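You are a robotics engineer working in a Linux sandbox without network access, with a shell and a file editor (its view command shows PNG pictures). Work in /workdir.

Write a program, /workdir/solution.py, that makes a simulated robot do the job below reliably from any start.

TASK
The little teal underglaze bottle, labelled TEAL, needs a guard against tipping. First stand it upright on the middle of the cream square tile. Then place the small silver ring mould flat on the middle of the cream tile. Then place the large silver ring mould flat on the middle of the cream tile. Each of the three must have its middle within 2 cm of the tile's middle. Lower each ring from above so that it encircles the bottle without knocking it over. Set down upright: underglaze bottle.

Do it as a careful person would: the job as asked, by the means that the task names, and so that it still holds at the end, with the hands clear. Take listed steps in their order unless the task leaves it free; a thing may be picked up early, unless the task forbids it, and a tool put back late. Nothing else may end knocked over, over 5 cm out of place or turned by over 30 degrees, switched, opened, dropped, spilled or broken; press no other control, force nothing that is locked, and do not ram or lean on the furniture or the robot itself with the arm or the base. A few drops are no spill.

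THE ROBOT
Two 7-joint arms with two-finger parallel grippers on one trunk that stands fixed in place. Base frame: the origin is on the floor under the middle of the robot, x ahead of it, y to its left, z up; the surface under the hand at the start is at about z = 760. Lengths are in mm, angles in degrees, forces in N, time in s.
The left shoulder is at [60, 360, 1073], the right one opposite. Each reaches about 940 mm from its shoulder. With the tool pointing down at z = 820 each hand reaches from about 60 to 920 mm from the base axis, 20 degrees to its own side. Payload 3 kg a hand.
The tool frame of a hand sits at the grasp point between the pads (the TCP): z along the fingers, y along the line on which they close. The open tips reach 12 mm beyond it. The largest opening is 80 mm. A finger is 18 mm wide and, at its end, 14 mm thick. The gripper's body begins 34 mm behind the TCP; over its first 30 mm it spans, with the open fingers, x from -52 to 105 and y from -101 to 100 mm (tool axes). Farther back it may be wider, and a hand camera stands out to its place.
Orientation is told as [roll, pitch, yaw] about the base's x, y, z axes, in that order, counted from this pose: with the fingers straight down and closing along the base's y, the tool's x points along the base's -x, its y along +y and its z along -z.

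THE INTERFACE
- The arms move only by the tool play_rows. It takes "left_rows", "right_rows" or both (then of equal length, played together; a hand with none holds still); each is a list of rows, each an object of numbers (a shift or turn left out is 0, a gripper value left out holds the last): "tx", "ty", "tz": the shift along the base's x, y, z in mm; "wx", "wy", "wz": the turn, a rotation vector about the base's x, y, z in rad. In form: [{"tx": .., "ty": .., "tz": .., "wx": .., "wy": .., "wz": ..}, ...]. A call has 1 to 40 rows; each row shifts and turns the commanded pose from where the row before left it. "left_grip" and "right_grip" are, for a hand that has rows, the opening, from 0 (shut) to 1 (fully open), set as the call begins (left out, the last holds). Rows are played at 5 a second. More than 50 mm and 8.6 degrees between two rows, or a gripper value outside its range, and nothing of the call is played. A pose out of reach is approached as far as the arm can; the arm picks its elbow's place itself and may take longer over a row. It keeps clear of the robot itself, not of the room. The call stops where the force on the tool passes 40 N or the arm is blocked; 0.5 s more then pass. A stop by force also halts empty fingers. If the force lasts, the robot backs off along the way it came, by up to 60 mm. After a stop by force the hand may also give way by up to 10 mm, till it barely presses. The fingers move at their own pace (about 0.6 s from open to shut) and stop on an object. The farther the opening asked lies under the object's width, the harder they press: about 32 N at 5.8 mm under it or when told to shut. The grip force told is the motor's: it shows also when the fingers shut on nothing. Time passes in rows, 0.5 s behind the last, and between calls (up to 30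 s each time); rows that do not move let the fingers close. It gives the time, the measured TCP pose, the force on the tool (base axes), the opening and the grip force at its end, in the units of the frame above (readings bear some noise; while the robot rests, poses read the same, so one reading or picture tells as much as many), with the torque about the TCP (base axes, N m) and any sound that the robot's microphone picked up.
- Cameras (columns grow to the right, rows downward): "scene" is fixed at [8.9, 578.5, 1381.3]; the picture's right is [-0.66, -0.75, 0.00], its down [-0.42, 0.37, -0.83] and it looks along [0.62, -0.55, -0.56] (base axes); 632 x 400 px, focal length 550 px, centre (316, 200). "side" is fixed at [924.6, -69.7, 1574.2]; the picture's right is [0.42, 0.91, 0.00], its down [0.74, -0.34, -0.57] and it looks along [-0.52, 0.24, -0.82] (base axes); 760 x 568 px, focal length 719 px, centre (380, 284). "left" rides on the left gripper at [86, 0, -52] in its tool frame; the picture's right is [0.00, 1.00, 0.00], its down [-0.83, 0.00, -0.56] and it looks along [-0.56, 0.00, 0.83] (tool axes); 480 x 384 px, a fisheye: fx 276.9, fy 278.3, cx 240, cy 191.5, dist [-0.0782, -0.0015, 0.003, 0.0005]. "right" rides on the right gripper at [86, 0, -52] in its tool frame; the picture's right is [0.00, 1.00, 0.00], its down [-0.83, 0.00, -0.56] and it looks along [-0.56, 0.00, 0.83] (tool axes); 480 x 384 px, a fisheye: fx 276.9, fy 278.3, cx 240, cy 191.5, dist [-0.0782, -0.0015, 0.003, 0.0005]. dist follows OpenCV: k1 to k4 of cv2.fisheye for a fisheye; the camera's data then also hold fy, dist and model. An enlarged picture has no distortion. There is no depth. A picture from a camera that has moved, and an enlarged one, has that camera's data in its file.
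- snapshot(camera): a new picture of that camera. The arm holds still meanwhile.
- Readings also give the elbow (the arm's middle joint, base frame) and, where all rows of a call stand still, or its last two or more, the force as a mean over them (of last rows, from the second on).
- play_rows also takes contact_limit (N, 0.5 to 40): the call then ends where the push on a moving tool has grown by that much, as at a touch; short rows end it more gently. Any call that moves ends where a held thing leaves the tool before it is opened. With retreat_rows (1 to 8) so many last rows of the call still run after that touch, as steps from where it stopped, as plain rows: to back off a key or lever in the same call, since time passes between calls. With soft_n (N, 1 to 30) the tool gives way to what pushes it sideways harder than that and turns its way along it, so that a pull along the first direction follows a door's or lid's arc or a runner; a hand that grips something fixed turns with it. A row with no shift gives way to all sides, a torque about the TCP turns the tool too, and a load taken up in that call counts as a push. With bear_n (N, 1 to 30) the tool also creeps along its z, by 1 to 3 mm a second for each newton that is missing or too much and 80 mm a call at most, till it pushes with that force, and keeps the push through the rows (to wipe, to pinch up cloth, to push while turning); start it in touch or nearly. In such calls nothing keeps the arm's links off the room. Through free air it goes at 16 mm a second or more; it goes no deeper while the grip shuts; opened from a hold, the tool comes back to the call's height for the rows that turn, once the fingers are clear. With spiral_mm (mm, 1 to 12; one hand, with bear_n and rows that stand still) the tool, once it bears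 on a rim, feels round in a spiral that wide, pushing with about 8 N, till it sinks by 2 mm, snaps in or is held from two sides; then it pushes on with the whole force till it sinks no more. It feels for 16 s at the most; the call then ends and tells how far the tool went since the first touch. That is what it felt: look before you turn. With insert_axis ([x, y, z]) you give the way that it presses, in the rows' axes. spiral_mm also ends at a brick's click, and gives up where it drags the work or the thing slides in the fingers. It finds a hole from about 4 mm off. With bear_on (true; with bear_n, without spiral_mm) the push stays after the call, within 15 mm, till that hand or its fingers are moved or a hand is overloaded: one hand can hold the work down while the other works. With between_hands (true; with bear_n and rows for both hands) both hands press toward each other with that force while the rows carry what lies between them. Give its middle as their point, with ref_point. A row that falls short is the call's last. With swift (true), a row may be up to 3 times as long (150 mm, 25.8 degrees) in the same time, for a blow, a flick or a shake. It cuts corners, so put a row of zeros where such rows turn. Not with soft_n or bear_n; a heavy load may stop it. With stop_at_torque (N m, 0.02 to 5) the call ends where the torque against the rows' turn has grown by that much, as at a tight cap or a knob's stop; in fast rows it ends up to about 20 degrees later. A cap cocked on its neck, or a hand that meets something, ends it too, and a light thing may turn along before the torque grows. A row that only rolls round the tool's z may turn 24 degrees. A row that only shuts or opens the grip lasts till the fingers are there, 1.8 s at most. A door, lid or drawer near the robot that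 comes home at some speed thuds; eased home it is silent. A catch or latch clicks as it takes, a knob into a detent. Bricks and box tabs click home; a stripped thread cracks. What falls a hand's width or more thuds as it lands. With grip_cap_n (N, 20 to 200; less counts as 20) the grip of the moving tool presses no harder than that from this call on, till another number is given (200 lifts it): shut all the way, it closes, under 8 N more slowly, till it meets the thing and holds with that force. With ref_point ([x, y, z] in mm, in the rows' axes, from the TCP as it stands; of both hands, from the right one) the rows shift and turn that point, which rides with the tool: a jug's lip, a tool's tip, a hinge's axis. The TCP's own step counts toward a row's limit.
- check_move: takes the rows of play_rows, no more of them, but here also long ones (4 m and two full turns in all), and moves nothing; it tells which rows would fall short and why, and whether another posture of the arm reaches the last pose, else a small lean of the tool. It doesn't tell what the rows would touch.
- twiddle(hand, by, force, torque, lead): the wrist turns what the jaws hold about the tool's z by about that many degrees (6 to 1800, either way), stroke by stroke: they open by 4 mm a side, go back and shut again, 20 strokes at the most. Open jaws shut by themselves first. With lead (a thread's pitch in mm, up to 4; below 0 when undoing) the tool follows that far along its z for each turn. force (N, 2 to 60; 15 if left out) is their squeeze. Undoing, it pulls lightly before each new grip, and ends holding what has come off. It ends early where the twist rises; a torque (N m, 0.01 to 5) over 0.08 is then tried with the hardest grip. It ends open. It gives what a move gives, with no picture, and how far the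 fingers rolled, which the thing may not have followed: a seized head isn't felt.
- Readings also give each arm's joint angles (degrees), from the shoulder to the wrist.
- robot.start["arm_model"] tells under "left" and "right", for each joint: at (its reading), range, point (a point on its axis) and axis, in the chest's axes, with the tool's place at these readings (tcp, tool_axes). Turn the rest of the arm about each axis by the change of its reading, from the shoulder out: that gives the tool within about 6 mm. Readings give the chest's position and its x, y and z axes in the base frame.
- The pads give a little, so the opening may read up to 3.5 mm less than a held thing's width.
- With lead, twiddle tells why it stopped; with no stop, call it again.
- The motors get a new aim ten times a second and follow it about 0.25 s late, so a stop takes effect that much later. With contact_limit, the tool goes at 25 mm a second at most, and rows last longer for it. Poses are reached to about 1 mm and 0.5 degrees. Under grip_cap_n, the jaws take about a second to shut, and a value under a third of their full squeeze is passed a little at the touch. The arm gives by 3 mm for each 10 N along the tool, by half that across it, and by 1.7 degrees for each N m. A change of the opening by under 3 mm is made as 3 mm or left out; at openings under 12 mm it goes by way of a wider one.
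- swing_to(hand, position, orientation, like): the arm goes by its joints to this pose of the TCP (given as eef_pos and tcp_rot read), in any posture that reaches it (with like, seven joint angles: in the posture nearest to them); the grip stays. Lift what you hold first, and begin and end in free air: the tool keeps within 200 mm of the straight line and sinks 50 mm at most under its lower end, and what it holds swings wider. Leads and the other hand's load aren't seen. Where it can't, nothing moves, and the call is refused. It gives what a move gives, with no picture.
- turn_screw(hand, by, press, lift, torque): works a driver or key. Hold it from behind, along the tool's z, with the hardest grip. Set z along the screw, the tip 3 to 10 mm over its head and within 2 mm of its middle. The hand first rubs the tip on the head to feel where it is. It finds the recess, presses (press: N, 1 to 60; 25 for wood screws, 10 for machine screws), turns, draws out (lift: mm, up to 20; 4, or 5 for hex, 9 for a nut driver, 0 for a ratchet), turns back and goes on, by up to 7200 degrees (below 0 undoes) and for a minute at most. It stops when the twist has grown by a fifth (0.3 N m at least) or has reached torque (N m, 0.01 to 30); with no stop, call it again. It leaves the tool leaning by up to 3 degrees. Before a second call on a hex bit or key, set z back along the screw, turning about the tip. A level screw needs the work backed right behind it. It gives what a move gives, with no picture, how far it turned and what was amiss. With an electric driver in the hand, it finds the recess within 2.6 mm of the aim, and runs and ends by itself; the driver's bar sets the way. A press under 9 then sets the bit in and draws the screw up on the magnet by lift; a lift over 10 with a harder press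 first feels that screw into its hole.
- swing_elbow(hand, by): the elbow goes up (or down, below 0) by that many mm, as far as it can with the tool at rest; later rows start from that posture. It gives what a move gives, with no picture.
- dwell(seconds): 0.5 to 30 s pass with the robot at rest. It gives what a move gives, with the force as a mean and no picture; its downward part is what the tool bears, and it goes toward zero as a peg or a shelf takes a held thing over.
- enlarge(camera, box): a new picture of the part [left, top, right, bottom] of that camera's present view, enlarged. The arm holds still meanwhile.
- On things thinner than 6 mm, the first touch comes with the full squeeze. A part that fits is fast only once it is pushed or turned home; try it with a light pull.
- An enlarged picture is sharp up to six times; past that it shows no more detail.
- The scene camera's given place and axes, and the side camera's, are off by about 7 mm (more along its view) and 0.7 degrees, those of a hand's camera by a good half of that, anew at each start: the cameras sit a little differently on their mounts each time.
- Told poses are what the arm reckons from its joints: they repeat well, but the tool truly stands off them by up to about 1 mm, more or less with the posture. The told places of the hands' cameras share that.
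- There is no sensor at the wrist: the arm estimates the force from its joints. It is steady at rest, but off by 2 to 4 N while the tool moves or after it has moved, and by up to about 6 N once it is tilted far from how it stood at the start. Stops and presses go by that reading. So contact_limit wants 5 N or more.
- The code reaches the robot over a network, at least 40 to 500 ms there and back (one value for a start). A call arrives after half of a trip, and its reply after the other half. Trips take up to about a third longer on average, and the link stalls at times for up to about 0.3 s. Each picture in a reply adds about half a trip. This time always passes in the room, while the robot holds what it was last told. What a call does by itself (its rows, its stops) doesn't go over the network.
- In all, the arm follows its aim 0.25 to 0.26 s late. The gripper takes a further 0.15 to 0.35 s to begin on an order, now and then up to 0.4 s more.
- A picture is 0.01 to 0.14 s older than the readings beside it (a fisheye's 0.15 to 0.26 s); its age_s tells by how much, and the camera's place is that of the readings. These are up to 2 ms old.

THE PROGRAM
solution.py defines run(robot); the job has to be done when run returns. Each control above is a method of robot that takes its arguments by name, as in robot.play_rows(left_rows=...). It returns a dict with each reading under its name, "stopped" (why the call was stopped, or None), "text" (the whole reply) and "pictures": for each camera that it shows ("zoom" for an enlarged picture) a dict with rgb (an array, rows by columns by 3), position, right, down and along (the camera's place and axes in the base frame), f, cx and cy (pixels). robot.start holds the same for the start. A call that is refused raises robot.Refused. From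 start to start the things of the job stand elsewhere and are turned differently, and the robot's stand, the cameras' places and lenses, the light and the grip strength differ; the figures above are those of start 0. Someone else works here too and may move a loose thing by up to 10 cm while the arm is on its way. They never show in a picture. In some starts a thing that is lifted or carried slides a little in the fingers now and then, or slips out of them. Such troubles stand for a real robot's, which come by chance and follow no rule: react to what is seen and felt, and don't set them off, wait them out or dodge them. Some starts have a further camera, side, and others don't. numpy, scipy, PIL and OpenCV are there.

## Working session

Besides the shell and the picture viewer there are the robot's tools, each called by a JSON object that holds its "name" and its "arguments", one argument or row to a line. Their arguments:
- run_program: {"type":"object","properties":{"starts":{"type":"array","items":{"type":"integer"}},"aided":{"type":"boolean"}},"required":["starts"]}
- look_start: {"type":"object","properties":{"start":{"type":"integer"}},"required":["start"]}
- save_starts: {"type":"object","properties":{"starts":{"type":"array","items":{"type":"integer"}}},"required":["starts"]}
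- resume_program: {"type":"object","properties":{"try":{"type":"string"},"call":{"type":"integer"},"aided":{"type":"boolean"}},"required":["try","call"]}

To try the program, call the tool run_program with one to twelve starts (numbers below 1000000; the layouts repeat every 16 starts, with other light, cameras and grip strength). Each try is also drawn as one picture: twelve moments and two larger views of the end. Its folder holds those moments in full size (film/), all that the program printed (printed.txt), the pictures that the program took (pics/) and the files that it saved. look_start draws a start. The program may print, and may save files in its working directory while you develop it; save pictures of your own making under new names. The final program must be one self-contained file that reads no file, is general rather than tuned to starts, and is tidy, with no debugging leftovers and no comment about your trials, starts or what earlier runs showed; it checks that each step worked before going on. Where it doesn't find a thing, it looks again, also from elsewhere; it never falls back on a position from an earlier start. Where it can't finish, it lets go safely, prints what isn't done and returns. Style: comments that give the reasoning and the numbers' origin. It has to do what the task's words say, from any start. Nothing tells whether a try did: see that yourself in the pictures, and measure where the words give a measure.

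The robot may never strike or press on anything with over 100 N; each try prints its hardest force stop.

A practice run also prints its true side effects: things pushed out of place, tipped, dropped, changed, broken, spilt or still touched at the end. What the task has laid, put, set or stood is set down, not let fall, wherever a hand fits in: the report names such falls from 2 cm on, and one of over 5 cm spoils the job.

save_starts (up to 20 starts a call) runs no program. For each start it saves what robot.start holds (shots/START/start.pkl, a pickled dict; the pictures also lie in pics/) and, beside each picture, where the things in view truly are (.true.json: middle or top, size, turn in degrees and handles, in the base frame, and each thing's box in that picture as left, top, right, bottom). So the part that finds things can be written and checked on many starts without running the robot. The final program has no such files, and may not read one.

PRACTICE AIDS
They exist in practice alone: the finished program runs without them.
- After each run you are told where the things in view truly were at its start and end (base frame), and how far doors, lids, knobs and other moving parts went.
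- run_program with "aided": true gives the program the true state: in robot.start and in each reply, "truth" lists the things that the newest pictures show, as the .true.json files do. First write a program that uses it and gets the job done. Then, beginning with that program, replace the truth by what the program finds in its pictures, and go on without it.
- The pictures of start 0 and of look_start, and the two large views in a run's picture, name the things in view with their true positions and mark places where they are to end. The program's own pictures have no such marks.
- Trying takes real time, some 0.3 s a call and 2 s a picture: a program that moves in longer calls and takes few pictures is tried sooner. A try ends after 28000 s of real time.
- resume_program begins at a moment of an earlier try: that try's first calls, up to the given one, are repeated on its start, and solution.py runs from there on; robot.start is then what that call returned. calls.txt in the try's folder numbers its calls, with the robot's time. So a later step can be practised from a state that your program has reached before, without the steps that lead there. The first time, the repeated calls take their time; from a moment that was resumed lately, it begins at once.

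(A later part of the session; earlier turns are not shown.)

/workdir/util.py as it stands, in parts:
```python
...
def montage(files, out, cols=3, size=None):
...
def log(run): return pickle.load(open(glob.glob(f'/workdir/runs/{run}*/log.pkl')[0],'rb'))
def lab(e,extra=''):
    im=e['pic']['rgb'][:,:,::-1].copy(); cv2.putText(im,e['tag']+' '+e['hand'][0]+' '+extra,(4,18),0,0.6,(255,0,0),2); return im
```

{"name": "run_program", "arguments": {
  "starts": [16,17,18,19,20,21,22,23,25,26,27,29],
  "aided": true
}}

```text
start 16: the program ran to its end; ended at 235 s after 134 calls; force stops 0; side effects: none; picture: runs/013_start16/film.png
truly, at the start (base frame, mm): underglaze bottle middle [600.0, 120.0, 798.0], turned 180.0 degrees; bisque tile face top [613.0, -81.0, 769.0], turned -72.0 degrees; small ring mould middle [539.0, 39.0, 776.0], turned -45.0 degrees; bisque tile middle [613.0, -81.0, 764.0], turned -68.0 degrees; large ring mould middle [586.0, 363.0, 776.0], turned -53.0 degrees; bottle cap middle [600.0, 120.0, 829.0], turned 180.0 degrees; calliper leg middle [579.0, -347.0, 766.0], turned to 0.0 degrees (shut 0.0, open 60.0); calliper wing nut middle [505.0, -370.0, 774.0], turned to 0.0 degrees (shut 0.0, open 180.0); stirring stick middle [829.0, 270.0, 853.0], turned -177.0 degrees; glaze brush middle [821.0, 280.0, 854.0], turned -174.0 degrees; wooden callipers middle [593.0, -388.0, 769.0], turned 180.0 degrees; glaze jar lid middle [830.0, 420.0, 844.0], turned -90.0 degrees; brush beaker middle [850.0, 280.0, 808.0], turned 180.0 degrees; glaze jar middle [830.0, 420.0, 804.0], turned -90.0 degrees; unfired clay bowl middle [870.0, -150.0, 787.0], turned 180.0 degrees; wine glass middle [770.0, -460.0, 857.0], turned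 180.0 degrees
truly, at the end (base frame, mm): underglaze bottle middle [612.0, -80.0, 807.0], turned 171.0 degrees; bisque tile face top [613.0, -81.0, 769.0], turned -72.0 degrees; small ring mould middle [612.0, -80.0, 785.0], turned -50.0 degrees; bisque tile middle [613.0, -81.0, 764.0], turned -68.0 degrees; large ring mould middle [612.0, -80.0, 785.0], turned -91.0 degrees; calliper wing nut middle [505.0, -370.0, 774.0], turned to 0.0 degrees (shut 0.0, open 180.0); rubber stamp middle [560.0, -550.0, 795.0], turned -90.0 degrees; wooden callipers middle [593.0, -388.0, 769.0], turned 180.0 degrees; wine glass middle [770.0, -460.0, 857.0], turned 180.0 degrees; calliper leg middle [579.0, -347.0, 766.0], turned to 0.0 degrees (shut 0.0, open 60.0); lid middle [900.0, -360.0, 1047.0], turned -100.0 degrees; glaze jar lid middle [830.0, 420.0, 844.0], turned -90.0 degrees; ink pad lid middle [545.0, -680.0, 777.0], turned to -0.0 degrees (shut 0.0, open 150.0); ink pad middle [550.0, -680.0, 767.0], turned 180.0 degrees; stirring stick middle [829.0, 270.0, 853.0], turned -177.0 degrees; glaze brush middle [821.0, 280.0, 854.0], turned -174.0 degrees
truly, parts that move: calliper leg turns from 0 (shut) to 60 (open) degrees: 0 at the start, 0 to 0 on the way, 0 at the end; calliper wing nut turns from 0 (shut) to 180 (open) degrees: 0 at the start, 0 to 0 on the way, 0 at the end; ink pad lid turns from 0 (shut) to 150 (open) degrees: -0 at the start, -0 to -0 on the way, -0 at the end; banding wheel top turns from 0 (shut) to 360 (open) degrees: 0 at the start, 0 to 0 on the way, 0 at the end
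Done: the bottle stands on the tile inside both rings.

start 17: the program ran to its end; ended at 241 s after 133 calls; force stops 0; side effects: none; picture: runs/013_start17/film.png
truly, at the start (base frame, mm): underglaze bottle middle [650.0, 70.0, 798.0], turned 180.0 degrees; bisque tile face top [555.0, 107.0, 769.0], turned -88.0 degrees; small ring mould middle [632.0, -188.0, 776.0], turned -87.0 degrees; bisque tile middle [555.0, 107.0, 764.0], turned -84.0 degrees; large ring mould middle [720.0, 231.0, 776.0], turned 154.0 degrees; bottle cap middle [650.0, 70.0, 829.0], turned 180.0 degrees; unfired clay bowl middle [920.0, -200.0, 787.0], turned -180.0 degrees; calliper leg middle [629.0, -397.0, 766.0], turned to 0.0 degrees (shut 0.0, open 60.0); banding wheel top middle [910.0, 10.0, 817.0], turned to 0.0 degrees (shut 0.0, open 360.0); calliper wing nut middle [555.0, -420.0, 774.0], turned to 0.0 degrees (shut 0.0, open 180.0); banding wheel middle [910.0, 10.0, 781.0], turned 180.0 degrees; wooden callipers middle [643.0, -438.0, 769.0], turned -180.0 degrees; lid middle [950.0, -410.0, 1047.0], turned -100.0 degrees; white wine bottle middle [950.0, -410.0, 908.0], turned -100.0 degrees; wine glass middle [820.0, -510.0, 857.0], turned -180.0 degrees; glaze jar lid middle [880.0, 370.0, 844.0], turned -90.0 degrees
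truly, at the end (base frame, mm): underglaze bottle middle [555.0, 109.0, 807.0], turned 179.0 degrees; bisque tile face top [555.0, 107.0, 769.0], turned -88.0 degrees; small ring mould middle [555.0, 109.0, 785.0], turned -61.0 degrees; bisque tile middle [555.0, 107.0, 764.0], turned -84.0 degrees; large ring mould middle [556.0, 108.0, 785.0], turned 149.0 degrees; calliper wing nut middle [555.0, -420.0, 774.0], turned to 0.0 degrees (shut 0.0, open 180.0); calliper leg middle [629.0, -397.0, 766.0], turned to 0.0 degrees (shut 0.0, open 60.0); wooden callipers middle [643.0, -438.0, 769.0], turned -180.0 degrees; rubber stamp middle [610.0, -600.0, 795.0], turned -90.0 degrees; wine glass middle [820.0, -510.0, 857.0], turned -180.0 degrees; bottle cap middle [555.0, 109.0, 838.0], turned 179.0 degrees; lid middle [950.0, -410.0, 1047.0], turned -100.0 degrees; glaze jar lid middle [880.0, 370.0, 844.0], turned -90.0 degrees; ink pad lid middle [595.0, -730.0, 777.0], turned to -0.0 degrees (shut 0.0, open 150.0); ink pad middle [600.0, -730.0, 767.0], turned -180.0 degrees
truly, parts that move: calliper leg turns from 0 (shut) to 60 (open) degrees: 0 at the start, 0 to 0 on the way, 0 at the end; banding wheel top turns from 0 (shut) to 360 (open) degrees: 0 at the start, 0 to 0 on the way, 0 at the end; calliper wing nut turns from 0 (shut) to 180 (open) degrees: 0 at the start, 0 to 0 on the way, 0 at the end; ink pad lid turns from 0 (shut) to 150 (open) degrees: -0 at the start, -0 to -0 on the way, -0 at the end
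Done: the bottle stands on the tile inside both rings.

start 18: the program ran to its end; ended at 321 s after 182 calls; force stops 0; side effects: none; picture: runs/013_start18/film.png
truly, at the start (base frame, mm): underglaze bottle middle [650.0, 170.0, 798.0], turned 180.0 degrees; bisque tile face top [602.0, 34.0, 769.0], turned -39.0 degrees; small ring mould middle [669.0, -238.0, 776.0], turned 169.0 degrees; bisque tile middle [602.0, 34.0, 764.0], turned -35.0 degrees; large ring mould middle [676.0, 281.0, 776.0], turned -9.0 degrees; calliper leg middle [629.0, -297.0, 766.0], turned to 0.0 degrees (shut 0.0, open 60.0); bottle cap middle [650.0, 170.0, 829.0], turned 180.0 degrees; calliper wing nut middle [555.0, -320.0, 774.0], turned to 0.0 degrees (shut 0.0, open 180.0); wooden callipers middle [643.0, -338.0, 769.0], turned 180.0 degrees; wine glass middle [820.0, -410.0, 857.0], turned 180.0 degrees; lid middle [950.0, -310.0, 1047.0], turned -100.0 degrees; white wine bottle middle [950.0, -310.0, 908.0], turned -100.0 degrees; unfired clay bowl middle [920.0, -100.0, 787.0], turned 180.0 degrees; rubber stamp middle [610.0, -500.0, 795.0], turned -90.0 degrees; banding wheel top middle [910.0, 110.0, 817.0], turned to 0.0 degrees (shut 0.0, open 360.0); stirring stick middle [879.0, 320.0, 853.0], turned -177.0 degrees
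truly, at the end (base frame, mm): underglaze bottle middle [605.0, 30.0, 807.0], turned 167.0 degrees; bisque tile face top [602.0, 34.0, 769.0], turned -39.0 degrees; small ring mould middle [605.0, 30.0, 785.0], turned -164.0 degrees; bisque tile middle [602.0, 34.0, 764.0], turned -35.0 degrees; large ring mould middle [605.0, 29.0, 785.0], turned -18.0 degrees; rubber stamp middle [610.0, -500.0, 795.0], turned -90.0 degrees; calliper wing nut middle [555.0, -320.0, 774.0], turned to 0.0 degrees (shut 0.0, open 180.0); wooden callipers middle [643.0, -338.0, 769.0], turned 180.0 degrees; calliper leg middle [629.0, -297.0, 766.0], turned to 0.0 degrees (shut 0.0, open 60.0); wine glass middle [820.0, -410.0, 857.0], turned 180.0 degrees; ink pad lid middle [595.0, -630.0, 777.0], turned to -0.0 degrees (shut 0.0, open 150.0); ink pad middle [600.0, -630.0, 767.0], turned 180.0 degrees; glaze jar lid middle [880.0, 470.0, 844.0], turned -90.0 degrees; stirring stick middle [879.0, 320.0, 853.0], turned -177.0 degrees; glaze brush middle [871.0, 330.0, 854.0], turned -174.0 degrees; lid middle [950.0, -310.0, 1047.0], turned -100.0 degrees
truly, parts that move: calliper leg turns from 0 (shut) to 60 (open) degrees: 0 at the start, 0 to 0 on the way, 0 at the end; calliper wing nut turns from 0 (shut) to 180 (open) degrees: 0 at the start, 0 to 0 on the way, 0 at the end; banding wheel top turns from 0 (shut) to 360 (open) degrees: 0 at the start, 0 to 0 on the way, 0 at the end; ink pad lid turns from 0 (shut) to 150 (open) degrees: -0 at the start, -0 to -0 on the way, -0 at the end
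Looking again: the small ring is no longer where I saw it.
Looking again: the left arm stopped: stopped in row 14 (left hand): the held thing left the tool; the commanded pose is now the measured one.
Done: the bottle stands on the tile inside both rings.

start 19: the program ran to its end; ended at 276 s after 133 calls; force stops 0; side effects: none; picture: runs/013_start19/film.png
truly, at the start (base frame, mm): underglaze bottle middle [600.0, 70.0, 798.0], turned 180.0 degrees; bisque tile face top [596.0, -62.0, 769.0], turned 133.0 degrees; small ring mould middle [622.0, -303.0, 776.0], turned -73.0 degrees; bisque tile middle [596.0, -62.0, 764.0], turned 137.0 degrees; large ring mould middle [626.0, 287.0, 776.0], turned -100.0 degrees; bottle cap middle [600.0, 70.0, 829.0], turned 180.0 degrees; calliper leg middle [579.0, -397.0, 766.0], turned to 0.0 degrees (shut 0.0, open 60.0); stirring stick middle [829.0, 220.0, 853.0], turned -177.0 degrees; glaze brush middle [821.0, 230.0, 854.0], turned -174.0 degrees; calliper wing nut middle [505.0, -420.0, 774.0], turned to 0.0 degrees (shut 0.0, open 180.0); wooden callipers middle [593.0, -438.0, 769.0], turned -180.0 degrees; glaze jar lid middle [830.0, 370.0, 844.0], turned -90.0 degrees; lid middle [900.0, -410.0, 1047.0], turned -100.0 degrees; wine glass middle [770.0, -510.0, 857.0], turned -180.0 degrees; brush beaker middle [850.0, 230.0, 808.0], turned -180.0 degrees; glaze jar middle [830.0, 370.0, 804.0], turned -90.0 degrees
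truly, at the end (base frame, mm): underglaze bottle middle [595.0, -63.0, 807.0], turned 170.0 degrees; bisque tile face top [596.0, -62.0, 769.0], turned 133.0 degrees; small ring mould middle [595.0, -62.0, 785.0], turned -40.0 degrees; bisque tile middle [596.0, -62.0, 764.0], turned 137.0 degrees; large ring mould middle [596.0, -63.0, 785.0], turned -131.0 degrees; calliper wing nut middle [505.0, -420.0, 774.0], turned to 0.0 degrees (shut 0.0, open 180.0); calliper leg middle [579.0, -397.0, 766.0], turned to 0.0 degrees (shut 0.0, open 60.0); wooden callipers middle [593.0, -438.0, 769.0], turned -180.0 degrees; wine glass middle [770.0, -510.0, 857.0], turned -180.0 degrees; rubber stamp middle [560.0, -600.0, 795.0], turned -90.0 degrees; lid middle [900.0, -410.0, 1047.0], turned -100.0 degrees; glaze jar lid middle [830.0, 370.0, 844.0], turned -90.0 degrees; glaze jar middle [830.0, 370.0, 804.0], turned -90.0 degrees; ink pad lid middle [545.0, -730.0, 777.0], turned to -0.0 degrees (shut 0.0, open 150.0); ink pad middle [550.0, -730.0, 767.0], turned -180.0 degrees; white wine bottle middle [900.0, -410.0, 908.0], turned -100.0 degrees
truly, parts that move: calliper leg turns from 0 (shut) to 60 (open) degrees: 0 at the start, 0 to 0 on the way, 0 at the end; calliper wing nut turns from 0 (shut) to 180 (open) degrees: 0 at the start, 0 to 0 on the way, 0 at the end; ink pad lid turns from 0 (shut) to 150 (open) degrees: -0 at the start, -0 to -0 on the way, -0 at the end; banding wheel top turns from 0 (shut) to 360 (open) degrees: 0 at the start, 0 to 0 on the way, 0 at the end
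Done: the bottle stands on the tile inside both rings.

start 20: the program ran to its end; ended at 233 s after 133 calls; force stops 0; side effects: none; picture: runs/013_start20/film.png
truly, at the start (base frame, mm): underglaze bottle middle [650.0, 120.0, 798.0], turned 180.0 degrees; bisque tile face top [656.0, 2.0, 769.0], turned -135.0 degrees; small ring mould middle [569.0, -238.0, 776.0], turned -110.0 degrees; bisque tile middle [656.0, 2.0, 764.0], turned -131.0 degrees; large ring mould middle [558.0, 200.0, 776.0], turned 70.0 degrees; bottle cap middle [650.0, 120.0, 829.0], turned 180.0 degrees; calliper leg middle [629.0, -347.0, 766.0], turned to 0.0 degrees (shut 0.0, open 60.0); calliper wing nut middle [555.0, -370.0, 774.0], turned to 0.0 degrees (shut 0.0, open 180.0); wooden callipers middle [643.0, -388.0, 769.0], turned 180.0 degrees; stirring stick middle [879.0, 270.0, 853.0], turned -177.0 degrees; glaze brush middle [871.0, 280.0, 854.0], turned -174.0 degrees; wine glass middle [820.0, -460.0, 857.0], turned 180.0 degrees; brush beaker middle [900.0, 280.0, 808.0], turned 180.0 degrees; glaze jar lid middle [880.0, 420.0, 844.0], turned -90.0 degrees; glaze jar middle [880.0, 420.0, 804.0], turned -90.0 degrees; unfired clay bowl middle [920.0, -150.0, 787.0], turned 180.0 degrees
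truly, at the end (base frame, mm): underglaze bottle middle [659.0, 0.0, 807.0], turned 171.0 degrees; bisque tile face top [656.0, 2.0, 769.0], turned -135.0 degrees; small ring mould middle [658.0, 0.0, 785.0], turned -93.0 degrees; bisque tile middle [656.0, 2.0, 764.0], turned -131.0 degrees; large ring mould middle [660.0, 0.0, 785.0], turned 57.0 degrees; calliper wing nut middle [555.0, -370.0, 774.0], turned to 0.0 degrees (shut 0.0, open 180.0); rubber stamp middle [610.0, -550.0, 795.0], turned -90.0 degrees; wooden callipers middle [643.0, -388.0, 769.0], turned 180.0 degrees; calliper leg middle [629.0, -347.0, 766.0], turned to 0.0 degrees (shut 0.0, open 60.0); wine glass middle [820.0, -460.0, 857.0], turned 180.0 degrees; ink pad lid middle [595.0, -680.0, 777.0], turned to -0.0 degrees (shut 0.0, open 150.0); ink pad middle [600.0, -680.0, 767.0], turned 180.0 degrees; glaze jar lid middle [880.0, 420.0, 844.0], turned -90.0 degrees; lid middle [950.0, -360.0, 1047.0], turned -100.0 degrees
truly, parts that move: calliper leg turns from 0 (shut) to 60 (open) degrees: 0 at the start, 0 to 0 on the way, 0 at the end; calliper wing nut turns from 0 (shut) to 180 (open) degrees: 0 at the start, 0 to 0 on the way, 0 at the end; ink pad lid turns from 0 (shut) to 150 (open) degrees: -0 at the start, -0 to -0 on the way, -0 at the end; banding wheel top turns from 0 (shut) to 360 (open) degrees: 0 at the start, 0 to 0 on the way, 0 at the end
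Done: the bottle stands on the tile inside both rings.

start 21: the program ran to its end; ended at 248 s after 133 calls; force stops 0; side effects: none; picture: runs/013_start21/film.png
truly, at the start (base frame, mm): underglaze bottle middle [650.0, 120.0, 798.0], turned 180.0 degrees; bisque tile face top [611.0, -146.0, 769.0], turned 54.0 degrees; small ring mould middle [776.0, -129.0, 776.0], turned 22.0 degrees; bisque tile middle [611.0, -146.0, 764.0], turned 58.0 degrees; large ring mould middle [765.0, 102.0, 776.0], turned -103.0 degrees; calliper leg middle [629.0, -347.0, 766.0], turned to 0.0 degrees (shut 0.0, open 60.0); calliper wing nut middle [555.0, -370.0, 774.0], turned to 0.0 degrees (shut 0.0, open 180.0); wooden callipers middle [643.0, -388.0, 769.0], turned 180.0 degrees; bottle cap middle [650.0, 120.0, 829.0], turned 180.0 degrees; wine glass middle [820.0, -460.0, 857.0], turned 180.0 degrees; stirring stick middle [879.0, 270.0, 853.0], turned -177.0 degrees; glaze brush middle [871.0, 280.0, 854.0], turned -174.0 degrees; rubber stamp middle [610.0, -550.0, 795.0], turned -90.0 degrees; glaze jar lid middle [880.0, 420.0, 844.0], turned -90.0 degrees; brush beaker middle [900.0, 280.0, 808.0], turned 180.0 degrees; white wine bottle middle [950.0, -360.0, 908.0], turned -100.0 degrees
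truly, at the end (base frame, mm): underglaze bottle middle [611.0, -147.0, 807.0], turned 160.0 degrees; bisque tile face top [611.0, -146.0, 769.0], turned 54.0 degrees; small ring mould middle [611.0, -147.0, 785.0], turned 25.0 degrees; bisque tile middle [611.0, -146.0, 764.0], turned 58.0 degrees; large ring mould middle [612.0, -147.0, 785.0], turned -115.0 degrees; calliper wing nut middle [555.0, -370.0, 774.0], turned to 0.0 degrees (shut 0.0, open 180.0); rubber stamp middle [610.0, -550.0, 795.0], turned -90.0 degrees; wooden callipers middle [643.0, -388.0, 769.0], turned 180.0 degrees; calliper leg middle [629.0, -347.0, 766.0], turned to 0.0 degrees (shut 0.0, open 60.0); wine glass middle [820.0, -460.0, 857.0], turned 180.0 degrees; bottle cap middle [611.0, -147.0, 838.0], turned 160.0 degrees; ink pad lid middle [595.0, -680.0, 777.0], turned to -0.0 degrees (shut 0.0, open 150.0); ink pad middle [600.0, -680.0, 767.0], turned 180.0 degrees; glaze jar lid middle [880.0, 420.0, 844.0], turned -90.0 degrees; lid middle [950.0, -360.0, 1047.0], turned -100.0 degrees
truly, parts that move: calliper leg turns from 0 (shut) to 60 (open) degrees: 0 at the start, 0 to 0 on the way, 0 at the end; calliper wing nut turns from 0 (shut) to 180 (open) degrees: 0 at the start, 0 to 0 on the way, 0 at the end; ink pad lid turns from 0 (shut) to 150 (open) degrees: -0 at the start, -0 to -0 on the way, -0 at the end; banding wheel top turns from 0 (shut) to 360 (open) degrees: 0 at the start, 0 to 0 on the way, 0 at the end
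Done: the bottle stands on the tile inside both rings.

start 22: the program ran to its end; ended at 282 s after 133 calls; force stops 0; side effects: none; picture: runs/013_start22/film.png
truly, at the start (base frame, mm): underglaze bottle middle [650.0, 20.0, 798.0], turned 180.0 degrees; bisque tile face top [646.0, -116.0, 769.0], turned -52.0 degrees; small ring mould middle [556.0, -389.0, 776.0], turned 57.0 degrees; bisque tile middle [646.0, -116.0, 764.0], turned -48.0 degrees; large ring mould middle [564.0, 108.0, 776.0], turned -27.0 degrees; bottle cap middle [650.0, 20.0, 829.0], turned 180.0 degrees; calliper leg middle [629.0, -447.0, 766.0], turned to 0.0 degrees (shut 0.0, open 60.0); calliper wing nut middle [555.0, -470.0, 774.0], turned to 0.0 degrees (shut 0.0, open 180.0); wooden callipers middle [643.0, -488.0, 769.0], turned 180.0 degrees; stirring stick middle [879.0, 170.0, 853.0], turned -177.0 degrees; glaze brush middle [871.0, 180.0, 854.0], turned -174.0 degrees; wine glass middle [820.0, -560.0, 857.0], turned 180.0 degrees; brush beaker middle [900.0, 180.0, 808.0], turned 180.0 degrees; glaze jar lid middle [880.0, 320.0, 844.0], turned -90.0 degrees; glaze jar middle [880.0, 320.0, 804.0], turned -90.0 degrees; unfired clay bowl middle [920.0, -250.0, 787.0], turned 180.0 degrees
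truly, at the end (base frame, mm): underglaze bottle middle [645.0, -117.0, 807.0], turned 171.0 degrees; bisque tile face top [646.0, -116.0, 769.0], turned -52.0 degrees; small ring mould middle [644.0, -116.0, 785.0], turned 117.0 degrees; bisque tile middle [646.0, -116.0, 764.0], turned -48.0 degrees; large ring mould middle [645.0, -116.0, 785.0], turned -48.0 degrees; calliper wing nut middle [555.0, -470.0, 774.0], turned to 0.0 degrees (shut 0.0, open 180.0); calliper leg middle [629.0, -447.0, 766.0], turned to 0.0 degrees (shut 0.0, open 60.0); wooden callipers middle [643.0, -488.0, 769.0], turned 180.0 degrees; rubber stamp middle [610.0, -650.0, 795.0], turned -90.0 degrees; wine glass middle [820.0, -560.0, 857.0], turned 180.0 degrees; bottle cap middle [645.0, -117.0, 838.0], turned 171.0 degrees; lid middle [950.0, -460.0, 1047.0], turned -100.0 degrees; glaze jar lid middle [880.0, 320.0, 844.0], turned -90.0 degrees
truly, parts that move: calliper leg turns from 0 (shut) to 60 (open) degrees: 0 at the start, 0 to 0 on the way, 0 at the end; calliper wing nut turns from 0 (shut) to 180 (open) degrees: 0 at the start, 0 to 0 on the way, 0 at the end; banding wheel top turns from 0 (shut) to 360 (open) degrees: 0 at the start, 0 to 0 on the way, 0 at the end; ink pad lid turns from 0 (shut) to 150 (open) degrees: -0 at the start, -0 to -0 on the way, -0 at the end
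Done: the bottle stands on the tile inside both rings.

start 23: the program ran to its end; ended at 272 s after 135 calls; force stops 0; side effects: none; picture: runs/013_start23/film.png
truly, at the start (base frame, mm): underglaze bottle middle [650.0, 20.0, 798.0], turned 180.0 degrees; bisque tile face top [579.0, -256.0, 769.0], turned -13.0 degrees; small ring mould middle [795.0, -178.0, 776.0], turned -130.0 degrees; bisque tile middle [579.0, -256.0, 764.0], turned -9.0 degrees; large ring mould middle [747.0, 104.0, 776.0], turned -91.0 degrees; bottle cap middle [650.0, 20.0, 829.0], turned 180.0 degrees; calliper wing nut middle [555.0, -470.0, 774.0], turned to 0.0 degrees (shut 0.0, open 180.0); calliper leg middle [629.0, -447.0, 766.0], turned to 0.0 degrees (shut 0.0, open 60.0); wooden callipers middle [643.0, -488.0, 769.0], turned 180.0 degrees; stirring stick middle [879.0, 170.0, 853.0], turned -177.0 degrees; glaze brush middle [871.0, 180.0, 854.0], turned -174.0 degrees; brush beaker middle [900.0, 180.0, 808.0], turned 180.0 degrees; glaze jar lid middle [880.0, 320.0, 844.0], turned -90.0 degrees; rubber stamp middle [610.0, -650.0, 795.0], turned -90.0 degrees; banding wheel top middle [910.0, -40.0, 817.0], turned to 0.0 degrees (shut 0.0, open 360.0); wine glass middle [820.0, -560.0, 857.0], turned 180.0 degrees
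truly, at the end (base frame, mm): underglaze bottle middle [578.0, -256.0, 807.0], turned 159.0 degrees; bisque tile face top [579.0, -256.0, 769.0], turned -13.0 degrees; small ring mould middle [578.0, -257.0, 785.0], turned -127.0 degrees; bisque tile middle [579.0, -256.0, 764.0], turned -9.0 degrees; large ring mould middle [575.0, -256.0, 785.0], turned -121.0 degrees; bottle cap middle [578.0, -256.0, 838.0], turned 159.0 degrees; calliper wing nut middle [555.0, -470.0, 774.0], turned to 0.0 degrees (shut 0.0, open 180.0); calliper leg middle [629.0, -447.0, 766.0], turned to 0.0 degrees (shut 0.0, open 60.0); wooden callipers middle [643.0, -488.0, 769.0], turned 180.0 degrees; rubber stamp middle [610.0, -650.0, 795.0], turned -90.0 degrees; wine glass middle [820.0, -560.0, 857.0], turned 180.0 degrees; lid middle [950.0, -460.0, 1047.0], turned -100.0 degrees; glaze jar lid middle [880.0, 320.0, 844.0], turned -90.0 degrees
truly, parts that move: calliper wing nut turns from 0 (shut) to 180 (open) degrees: 0 at the start, 0 to 0 on the way, 0 at the end; calliper leg turns from 0 (shut) to 60 (open) degrees: 0 at the start, 0 to 0 on the way, 0 at the end; banding wheel top turns from 0 (shut) to 360 (open) degrees: 0 at the start, 0 to 0 on the way, 0 at the end
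Done: the bottle stands on the tile inside both rings.

start 25: the program ran to its end; ended at 330 s after 177 calls; force stops 0; side effects: none; picture: runs/013_start25/film.png
truly, at the start (base frame, mm): underglaze bottle middle [700.0, 120.0, 798.0], turned 180.0 degrees; bisque tile face top [687.0, -72.0, 769.0], turned 178.0 degrees; small ring mould middle [809.0, -171.0, 776.0], turned -178.0 degrees; bisque tile middle [687.0, -72.0, 764.0], turned -178.0 degrees; large ring mould middle [666.0, 202.0, 776.0], turned 131.0 degrees; bottle cap middle [700.0, 120.0, 829.0], turned 180.0 degrees; calliper wing nut middle [605.0, -370.0, 774.0], turned to 0.0 degrees (shut 0.0, open 180.0); calliper leg middle [679.0, -347.0, 766.0], turned to 0.0 degrees (shut 0.0, open 60.0); stirring stick middle [929.0, 270.0, 853.0], turned -177.0 degrees; glaze brush middle [921.0, 280.0, 854.0], turned -174.0 degrees; wooden callipers middle [693.0, -388.0, 769.0], turned 180.0 degrees; glaze jar lid middle [930.0, 420.0, 844.0], turned -90.0 degrees; brush beaker middle [950.0, 280.0, 808.0], turned 180.0 degrees; glaze jar middle [930.0, 420.0, 804.0], turned -90.0 degrees; wine glass middle [870.0, -460.0, 857.0], turned 180.0 degrees; rubber stamp middle [660.0, -550.0, 795.0], turned -90.0 degrees
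truly, at the end (base frame, mm): underglaze bottle middle [686.0, -73.0, 807.0], turned 121.0 degrees; bisque tile face top [687.0, -72.0, 769.0], turned 178.0 degrees; small ring mould middle [686.0, -73.0, 785.0], turned -176.0 degrees; bisque tile middle [687.0, -72.0, 764.0], turned -178.0 degrees; large ring mould middle [686.0, -74.0, 785.0], turned 112.0 degrees; calliper wing nut middle [605.0, -370.0, 774.0], turned to 0.0 degrees (shut 0.0, open 180.0); rubber stamp middle [660.0, -550.0, 795.0], turned -90.0 degrees; wooden callipers middle [693.0, -388.0, 769.0], turned 180.0 degrees; calliper leg middle [679.0, -347.0, 766.0], turned to 0.0 degrees (shut 0.0, open 60.0); wine glass middle [870.0, -460.0, 857.0], turned 180.0 degrees; ink pad lid middle [645.0, -680.0, 777.0], turned to -0.0 degrees (shut 0.0, open 150.0); ink pad middle [650.0, -680.0, 767.0], turned 180.0 degrees
truly, parts that move: calliper wing nut turns from 0 (shut) to 180 (open) degrees: 0 at the start, 0 to 0 on the way, 0 at the end; calliper leg turns from 0 (shut) to 60 (open) degrees: 0 at the start, 0 to 0 on the way, 0 at the end; ink pad lid turns from 0 (shut) to 150 (open) degrees: -0 at the start, -0 to -0 on the way, -0 at the end; banding wheel top turns from 0 (shut) to 360 (open) degrees: 0 at the start, 0 to 0 on the way, 0 at the end
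Looking again: the right arm stopped: stopped in row 6 (right hand): the held thing left the tool; the commanded pose is now the measured one.
Done: the bottle stands on the tile inside both rings.

start 26: the program ran to its end; ended at 239 s after 136 calls; force stops 0; side effects: none; picture: runs/013_start26/film.png
truly, at the start (base frame, mm): underglaze bottle middle [700.0, 70.0, 798.0], turned 180.0 degrees; bisque tile face top [712.0, -93.0, 769.0], turned -112.0 degrees; small ring mould middle [699.0, -337.0, 776.0], turned -128.0 degrees; bisque tile middle [712.0, -93.0, 764.0], turned -108.0 degrees; large ring mould middle [625.0, 377.0, 776.0], turned -38.0 degrees; bottle cap middle [700.0, 70.0, 829.0], turned 180.0 degrees; calliper wing nut middle [605.0, -420.0, 774.0], turned to 0.0 degrees (shut 0.0, open 180.0); stirring stick middle [929.0, 220.0, 853.0], turned -177.0 degrees; glaze brush middle [921.0, 230.0, 854.0], turned -174.0 degrees; calliper leg middle [679.0, -397.0, 766.0], turned to 0.0 degrees (shut 0.0, open 60.0); glaze jar lid middle [930.0, 370.0, 844.0], turned -90.0 degrees; wooden callipers middle [693.0, -438.0, 769.0], turned 180.0 degrees; brush beaker middle [950.0, 230.0, 808.0], turned 180.0 degrees; glaze jar middle [930.0, 370.0, 804.0], turned -90.0 degrees
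truly, at the end (base frame, mm): underglaze bottle middle [711.0, -91.0, 807.0], turned 169.0 degrees; bisque tile face top [712.0, -93.0, 769.0], turned -112.0 degrees; small ring mould middle [711.0, -92.0, 785.0], turned -63.0 degrees; bisque tile middle [712.0, -93.0, 764.0], turned -108.0 degrees; large ring mould middle [709.0, -90.0, 785.0], turned -74.0 degrees; calliper wing nut middle [605.0, -420.0, 774.0], turned to 0.0 degrees (shut 0.0, open 180.0); calliper leg middle [679.0, -397.0, 766.0], turned to 0.0 degrees (shut 0.0, open 60.0); wooden callipers middle [693.0, -438.0, 769.0], turned 180.0 degrees; rubber stamp middle [660.0, -600.0, 795.0], turned -90.0 degrees; wine glass middle [870.0, -510.0, 857.0], turned 180.0 degrees; ink pad lid middle [645.0, -730.0, 777.0], turned to -0.0 degrees (shut 0.0, open 150.0)
truly, parts that move: calliper wing nut turns from 0 (shut) to 180 (open) degrees: 0 at the start, 0 to 0 on the way, 0 at the end; calliper leg turns from 0 (shut) to 60 (open) degrees: 0 at the start, 0 to 0 on the way, 0 at the end; ink pad lid turns from 0 (shut) to 150 (open) degrees: -0 at the start, -0 to -0 on the way, -0 at the end; banding wheel top turns from 0 (shut) to 360 (open) degrees: 0 at the start, 0 to 0 on the way, 0 at the end
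Done: the bottle stands on the tile inside both rings.

start 27: the program ran to its end; ended at 268 s after 133 calls; force stops 0; side effects: none; picture: runs/013_start27/film.png
truly, at the start (base frame, mm): underglaze bottle middle [600.0, 70.0, 798.0], turned 180.0 degrees; bisque tile face top [506.0, -151.0, 769.0], turned -7.0 degrees; small ring mould middle [706.0, -185.0, 776.0], turned -163.0 degrees; bisque tile middle [506.0, -151.0, 764.0], turned -3.0 degrees; large ring mould middle [715.0, 41.0, 776.0], turned -129.0 degrees; bottle cap middle [600.0, 70.0, 829.0], turned 180.0 degrees; calliper leg middle [579.0, -397.0, 766.0], turned to 0.0 degrees (shut 0.0, open 60.0); calliper wing nut middle [505.0, -420.0, 774.0], turned to 0.0 degrees (shut 0.0, open 180.0); wooden callipers middle [593.0, -438.0, 769.0], turned -180.0 degrees; lid middle [900.0, -410.0, 1047.0], turned -100.0 degrees; wine glass middle [770.0, -510.0, 857.0], turned -180.0 degrees; stirring stick middle [829.0, 220.0, 853.0], turned -177.0 degrees; glaze brush middle [821.0, 230.0, 854.0], turned -174.0 degrees; white wine bottle middle [900.0, -410.0, 908.0], turned -100.0 degrees; rubber stamp middle [560.0, -600.0, 795.0], turned -90.0 degrees; unfired clay bowl middle [870.0, -200.0, 787.0], turned -180.0 degrees
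truly, at the end (base frame, mm): underglaze bottle middle [506.0, -151.0, 807.0], turned 127.0 degrees; bisque tile face top [506.0, -151.0, 769.0], turned -7.0 degrees; small ring mould middle [507.0, -152.0, 785.0], turned -158.0 degrees; bisque tile middle [506.0, -151.0, 764.0], turned -3.0 degrees; large ring mould middle [506.0, -150.0, 785.0], turned -165.0 degrees; calliper wing nut middle [505.0, -420.0, 774.0], turned to 0.0 degrees (shut 0.0, open 180.0); calliper leg middle [579.0, -397.0, 766.0], turned to 0.0 degrees (shut 0.0, open 60.0); wooden callipers middle [593.0, -438.0, 769.0], turned -180.0 degrees; wine glass middle [770.0, -510.0, 857.0], turned -180.0 degrees; rubber stamp middle [560.0, -600.0, 795.0], turned -90.0 degrees; bottle cap middle [506.0, -151.0, 838.0], turned 127.0 degrees; lid middle [900.0, -410.0, 1047.0], turned -100.0 degrees; glaze jar lid middle [830.0, 370.0, 844.0], turned -90.0 degrees; glaze jar middle [830.0, 370.0, 804.0], turned -90.0 degrees; ink pad lid middle [545.0, -730.0, 777.0], turned to -0.0 degrees (shut 0.0, open 150.0); ink pad middle [550.0, -730.0, 767.0], turned -180.0 degrees
truly, parts that move: calliper leg turns from 0 (shut) to 60 (open) degrees: 0 at the start, 0 to 0 on the way, 0 at the end; calliper wing nut turns from 0 (shut) to 180 (open) degrees: 0 at the start, 0 to 0 on the way, 0 at the end; ink pad lid turns from 0 (shut) to 150 (open) degrees: -0 at the start, -0 to -0 on the way, -0 at the end; banding wheel top turns from 0 (shut) to 360 (open) degrees: 0 at the start, 0 to 0 on the way, 0 at the end
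Done: the bottle stands on the tile inside both rings.

start 29: the program ran to its end; ended at 428 s after 232 calls; force stops 0; side effects: none; picture: runs/013_start29/film.png
truly, at the start (base frame, mm): underglaze bottle middle [650.0, 20.0, 798.0], turned 180.0 degrees; bisque tile face top [575.0, -154.0, 769.0], turned 117.0 degrees; small ring mould middle [745.0, -168.0, 776.0], turned 101.0 degrees; bisque tile middle [575.0, -154.0, 764.0], turned 121.0 degrees; large ring mould middle [771.0, 84.0, 776.0], turned -94.0 degrees; bottle cap middle [650.0, 20.0, 829.0], turned 180.0 degrees; calliper wing nut middle [555.0, -470.0, 774.0], turned to 0.0 degrees (shut 0.0, open 180.0); calliper leg middle [629.0, -447.0, 766.0], turned to 0.0 degrees (shut 0.0, open 60.0); wooden callipers middle [643.0, -488.0, 769.0], turned -180.0 degrees; stirring stick middle [879.0, 170.0, 853.0], turned -177.0 degrees; glaze brush middle [871.0, 180.0, 854.0], turned -174.0 degrees; wine glass middle [820.0, -560.0, 857.0], turned -180.0 degrees; lid middle [950.0, -460.0, 1047.0], turned -100.0 degrees; glaze jar lid middle [880.0, 320.0, 844.0], turned -90.0 degrees; brush beaker middle [900.0, 180.0, 808.0], turned -180.0 degrees; rubber stamp middle [610.0, -650.0, 795.0], turned -90.0 degrees
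truly, at the end (base frame, mm): underglaze bottle middle [572.0, -153.0, 807.0], turned 165.0 degrees; bisque tile face top [575.0, -154.0, 769.0], turned 117.0 degrees; small ring mould middle [575.0, -152.0, 785.0], turned 93.0 degrees; bisque tile middle [575.0, -154.0, 764.0], turned 121.0 degrees; large ring mould middle [572.0, -153.0, 785.0], turned -119.0 degrees; calliper wing nut middle [555.0, -470.0, 774.0], turned to 0.0 degrees (shut 0.0, open 180.0); calliper leg middle [629.0, -447.0, 766.0], turned to 0.0 degrees (shut 0.0, open 60.0); wooden callipers middle [643.0, -488.0, 769.0], turned -180.0 degrees; bottle cap middle [572.0, -153.0, 838.0], turned 165.0 degrees; rubber stamp middle [610.0, -650.0, 795.0], turned -90.0 degrees; wine glass middle [820.0, -560.0, 857.0], turned -180.0 degrees; lid middle [950.0, -460.0, 1047.0], turned -100.0 degrees; glaze jar lid middle [880.0, 320.0, 844.0], turned -90.0 degrees
truly, parts that move: calliper wing nut turns from 0 (shut) to 180 (open) degrees: 0 at the start, 0 to 0 on the way, 0 at the end; calliper leg turns from 0 (shut) to 60 (open) degrees: 0 at the start, 0 to 0 on the way, 0 at the end; banding wheel top turns from 0 (shut) to 360 (open) degrees: 0 at the start, 0 to 0 on the way, 0 at the end
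Done: the bottle stands on the tile inside both rings.
```

```bash
cd /workdir; python3 summ.py 013; cp final.py final_v1.py
```

```text
== runs/013_start16 3 moves PRINT Done: the 

== runs/013_start17 3 moves PRINT Done: the 

== runs/013_start18 5 moves PRINT Done: the 
   #23 move s[664,-229,729]t5d[-6,10,-31] 0.57/1.0
  !! small ring moved [669.0, -238.0, 776.0] [679.0, -168.0, 776.0] 0
   #24 pick NOT small ring
PRINT Looking again: the small ring is no longer where I saw it.
   stop: row 14 (left hand): the held thing left the tool; the commanded pose i
PRINT Looking again: the left arm stopped: stopped in row 14 (left hand): the held thing left the tool; the commanded pose is now the measured one.
== runs/013_start19 3 moves PRINT Done: the 

== runs/013_start20 3 moves PRINT Done: the 

== runs/013_start21 3 moves PRINT Done: the 

== runs/013_start22 3 moves PRINT Done: the 

== runs/013_start23 3 moves PRINT Done: the 
52s c32 #11 survey t[579,-254,760]d[0,2,0] 0.60/1.0 | b[650,21,760]d[0,1,0] 0.46/0.5 | l[740,103,760]d[-7,-1,0] 0.52/1.0 | s[795,-178,760]d[0,0,0] 0.66/1.0 open ['b', 's', 'l']
118s c66 #22 survey t[576,-254,760]d[-3,2,0] 0.67/1.0 | b[577,-256,769]d[-1,0,0] 0.50/0.9 | l[740,103,760]d[-7,-1,0] 0.52/1.0 | s[795,-178,760]d[0,0,0] 0.65/1.0 open ['s', 'l']
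   #34 move l[742,99,754]t3d[-6,-6,-6] 0.57/0.9
   #37 aim_at_goal s[573,-254,769]d[-5,3,0] 0.60/0.9
   lowered gap -3.2 l[576,-255,766]d[1,0,-3] 0.00/0.0
== runs/013_start25 4 moves PRINT Done: the 
   stop: row 6 (right hand): the held thing left the tool; the commanded pose i
PRINT Looking again: the right arm stopped: stopped in row 6 (right hand): the held thing left the tool; the commanded pose is now the measured one.
== runs/013_start26 3 moves PRINT Done: the 

== runs/013_start27 3 moves PRINT Done: the 

== runs/013_start29 6 moves PRINT Done: the 
   #14 hold b[651,21,772]d[1,0,-6] 0.79/0.0 in [7,-1,-50] w 33.8 F [1,1,-2]
   #15 hold b[651,21,778]d[1,0,-6] 0.77/0.0 in [7,-1,-50] w 33.8 F [1,1,-2]
   #16 hold b[575,-154,786]d[2,0,-6] 0.79/0.0 in [7,0,-50] w 33.8 F [0,0,-2]
   lowered gap -3.6 b[574,-153,765]d[2,0,-6] 0.00/0.0
   #36 pick l[773,84,755]d[2,0,-5] 0.79/1.0
   #36 hold l[773,84,755]d[2,1,-5] 0.79/1.0 in [5,1,-27] w 68.4 F [-1,0,-2]
   #37 hold l[773,83,778]d[2,0,-5] 0.76/1.0 in [5,-1,-27] w 68.4 F [-1,-1,-1]
   #38 hold l[572,-154,866]d[2,0,-5] 0.78/1.0 in [5,-1,-27] w 68.4 F [-1,1,-2]
   #38 aim_at_goal s[568,-150,752]t9d[-2,1,-17] 0.71/0.2
   lowered gap -3.4 l[571,-153,766]d[2,0,-4] 0.00/0.0
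   #39 put s[571,-150,752]t9d[1,1,-17] 0.56/0.1
235s c135 #45 survey t[575,-156,760]d[0,-2,0] 0.56/0.8 | b[574,-153,769]d[2,0,0] 0.62/0.8 | l[571,-154,769]d[2,-1,0] 0.58/0.3 | s[571,-150,752]t9d[1,1,-17] 0.56/0.1 open ['s']
move large ring right 1 -18 -8 cost 0.2 l[650,10,760]d[81,163,-9] 0.00/0.0
297s c165 #54 survey t[575,-156,760]d[0,-2,0] 0.56/0.8 | b[574,-153,769]d[2,0,0] 0.62/0.8 | l[647,11,760]d[-3,0,0] 0.50/0.9 | s[571,-150,752]t9d[1,1,-17] 0.56/0.1 open ['s', 'l']
```

```bash
cd /workdir; grep -h mount runs/01[23]*/full.txt | paste - - ; sed -n '9,24p' runs/013_start18/full.txt | cut -c1-170; cat > t11.py <<'E'
from ev import *
ims=[]
for r,I in (('013_start18',(23,24)),('013_start23',(34,37)),('013_start29',(3,4,5,38,39))):
    L=log(r); ims+=[lab(L[i],r[-2:]+' #'+str(i)) for i in I]
montage(ims,'viz/a.png',3,(480,480))
E
python3 t11.py && echo ok
```

```text
mount left [-0.1  0.3 10.9]	mount right [1.3 1.  4.8]
mount left [ 1.8 -0.2  6.6]	mount right [1.  2.1 4. ]
mount left [-0.5 -0.5 -4. ]	mount right [ 5.  -3.4 -1.9]
mount left [1.2 1.3 0.2]	mount right [2.  0.1 1.1]
mount left [ 0.3 -2.1  7.8]	mount right [-0.8  5.3 -1. ]
mount left [-3.4  0.5  1.6]	mount right [-1.3  1.6 -0.4]
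mount left [ 0.7  0.7 -3.6]	mount right [ 4.1 -2.9 -4.1]
mount left [-0.5 -0.4 -3.9]	mount right [ 1.1 -1.7  7.8]
mount left [-1.5  0.8  0.3]	mount right [1.1 2.3 7.7]
mount left [-1.2 -0.5  9.6]	mount right [ 3.3 -0.1  5.1]
mount left [1.7 1.3 8.8]	mount right [-0.1  0.3 -5.4]
mount left [-0.2 -1.5 -8.3]	mount right [ 3.4 -1.2  3.7]
mount left [ 3.3 -0.2 -4.1]	mount right [ 0.   3.1 -1.1]
mount left [ 0.1 -2.1  9.2]	mount right [ 2.7 -2.7  2. ]
mount left [-0.8 -0.7  4.8]	mount right [ 1.9 -2.3  6.2]
mount left [-1.1 -3.8 -8.6]	mount right [ 3.8 -1.2  0. ]
   #15 hold b[604,35,787]d[0,0,-1] 0.79/0.0 in [4,0,-46] w 33.9 F [0,2,-1]
   #15 aim_at_goal t[605,31,760]d[3,-3,0] 0.67/1.0
   stop: row 5 (left hand): touch; the commanded pose now lies on the row's lin
   lowered gap -0.5 b[605,31,769]d[1,0,0] 0.00/0.0
   #16 put t[604,33,760]d[2,-1,0] 0.67/1.0
   #16 put b[608,30,769]d[3,0,0] 0.63/0.7
103s c66 #22 survey t[604,33,760]d[2,-1,0] 0.67/1.0 | b[608,30,769]d[3,0,0] 0.63/0.7 | l[678,281,760]d[2,0,0] 0.55/1.0 | s[670,-241,760]d[1,-3,0] 0.53/1.0 open ['s', 'l']
move small ring right 1 -79 -5 cost 5.7 None
   #23 move s[664,-229,729]t5d[-6,10,-31] 0.57/1.0
  !! small ring moved [669.0, -238.0, 776.0] [679.0, -168.0, 776.0] 0
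   #24 pick NOT small ring
PRINT Looking again: the small ring is no longer where I saw it.
141s c85 #30 survey t[604,33,760]d[2,-1,0] 0.67/1.0 | b[608,30,769]d[3,0,0] 0.63/0.7 | l[678,281,760]d[2,0,0] 0.58/1.0 | s[682,-169,760]d[3,-1,0] 0.56/1.0 open ['s', 'l']
move small ring right 1 -28 -5 cost 0.2 None
   #31 move s[679,-167,760]d[0,1,0] 0.82/1.0
   #32 pick s[679,-167,760]d[0,1,0] 0.79/1.0
ok
```

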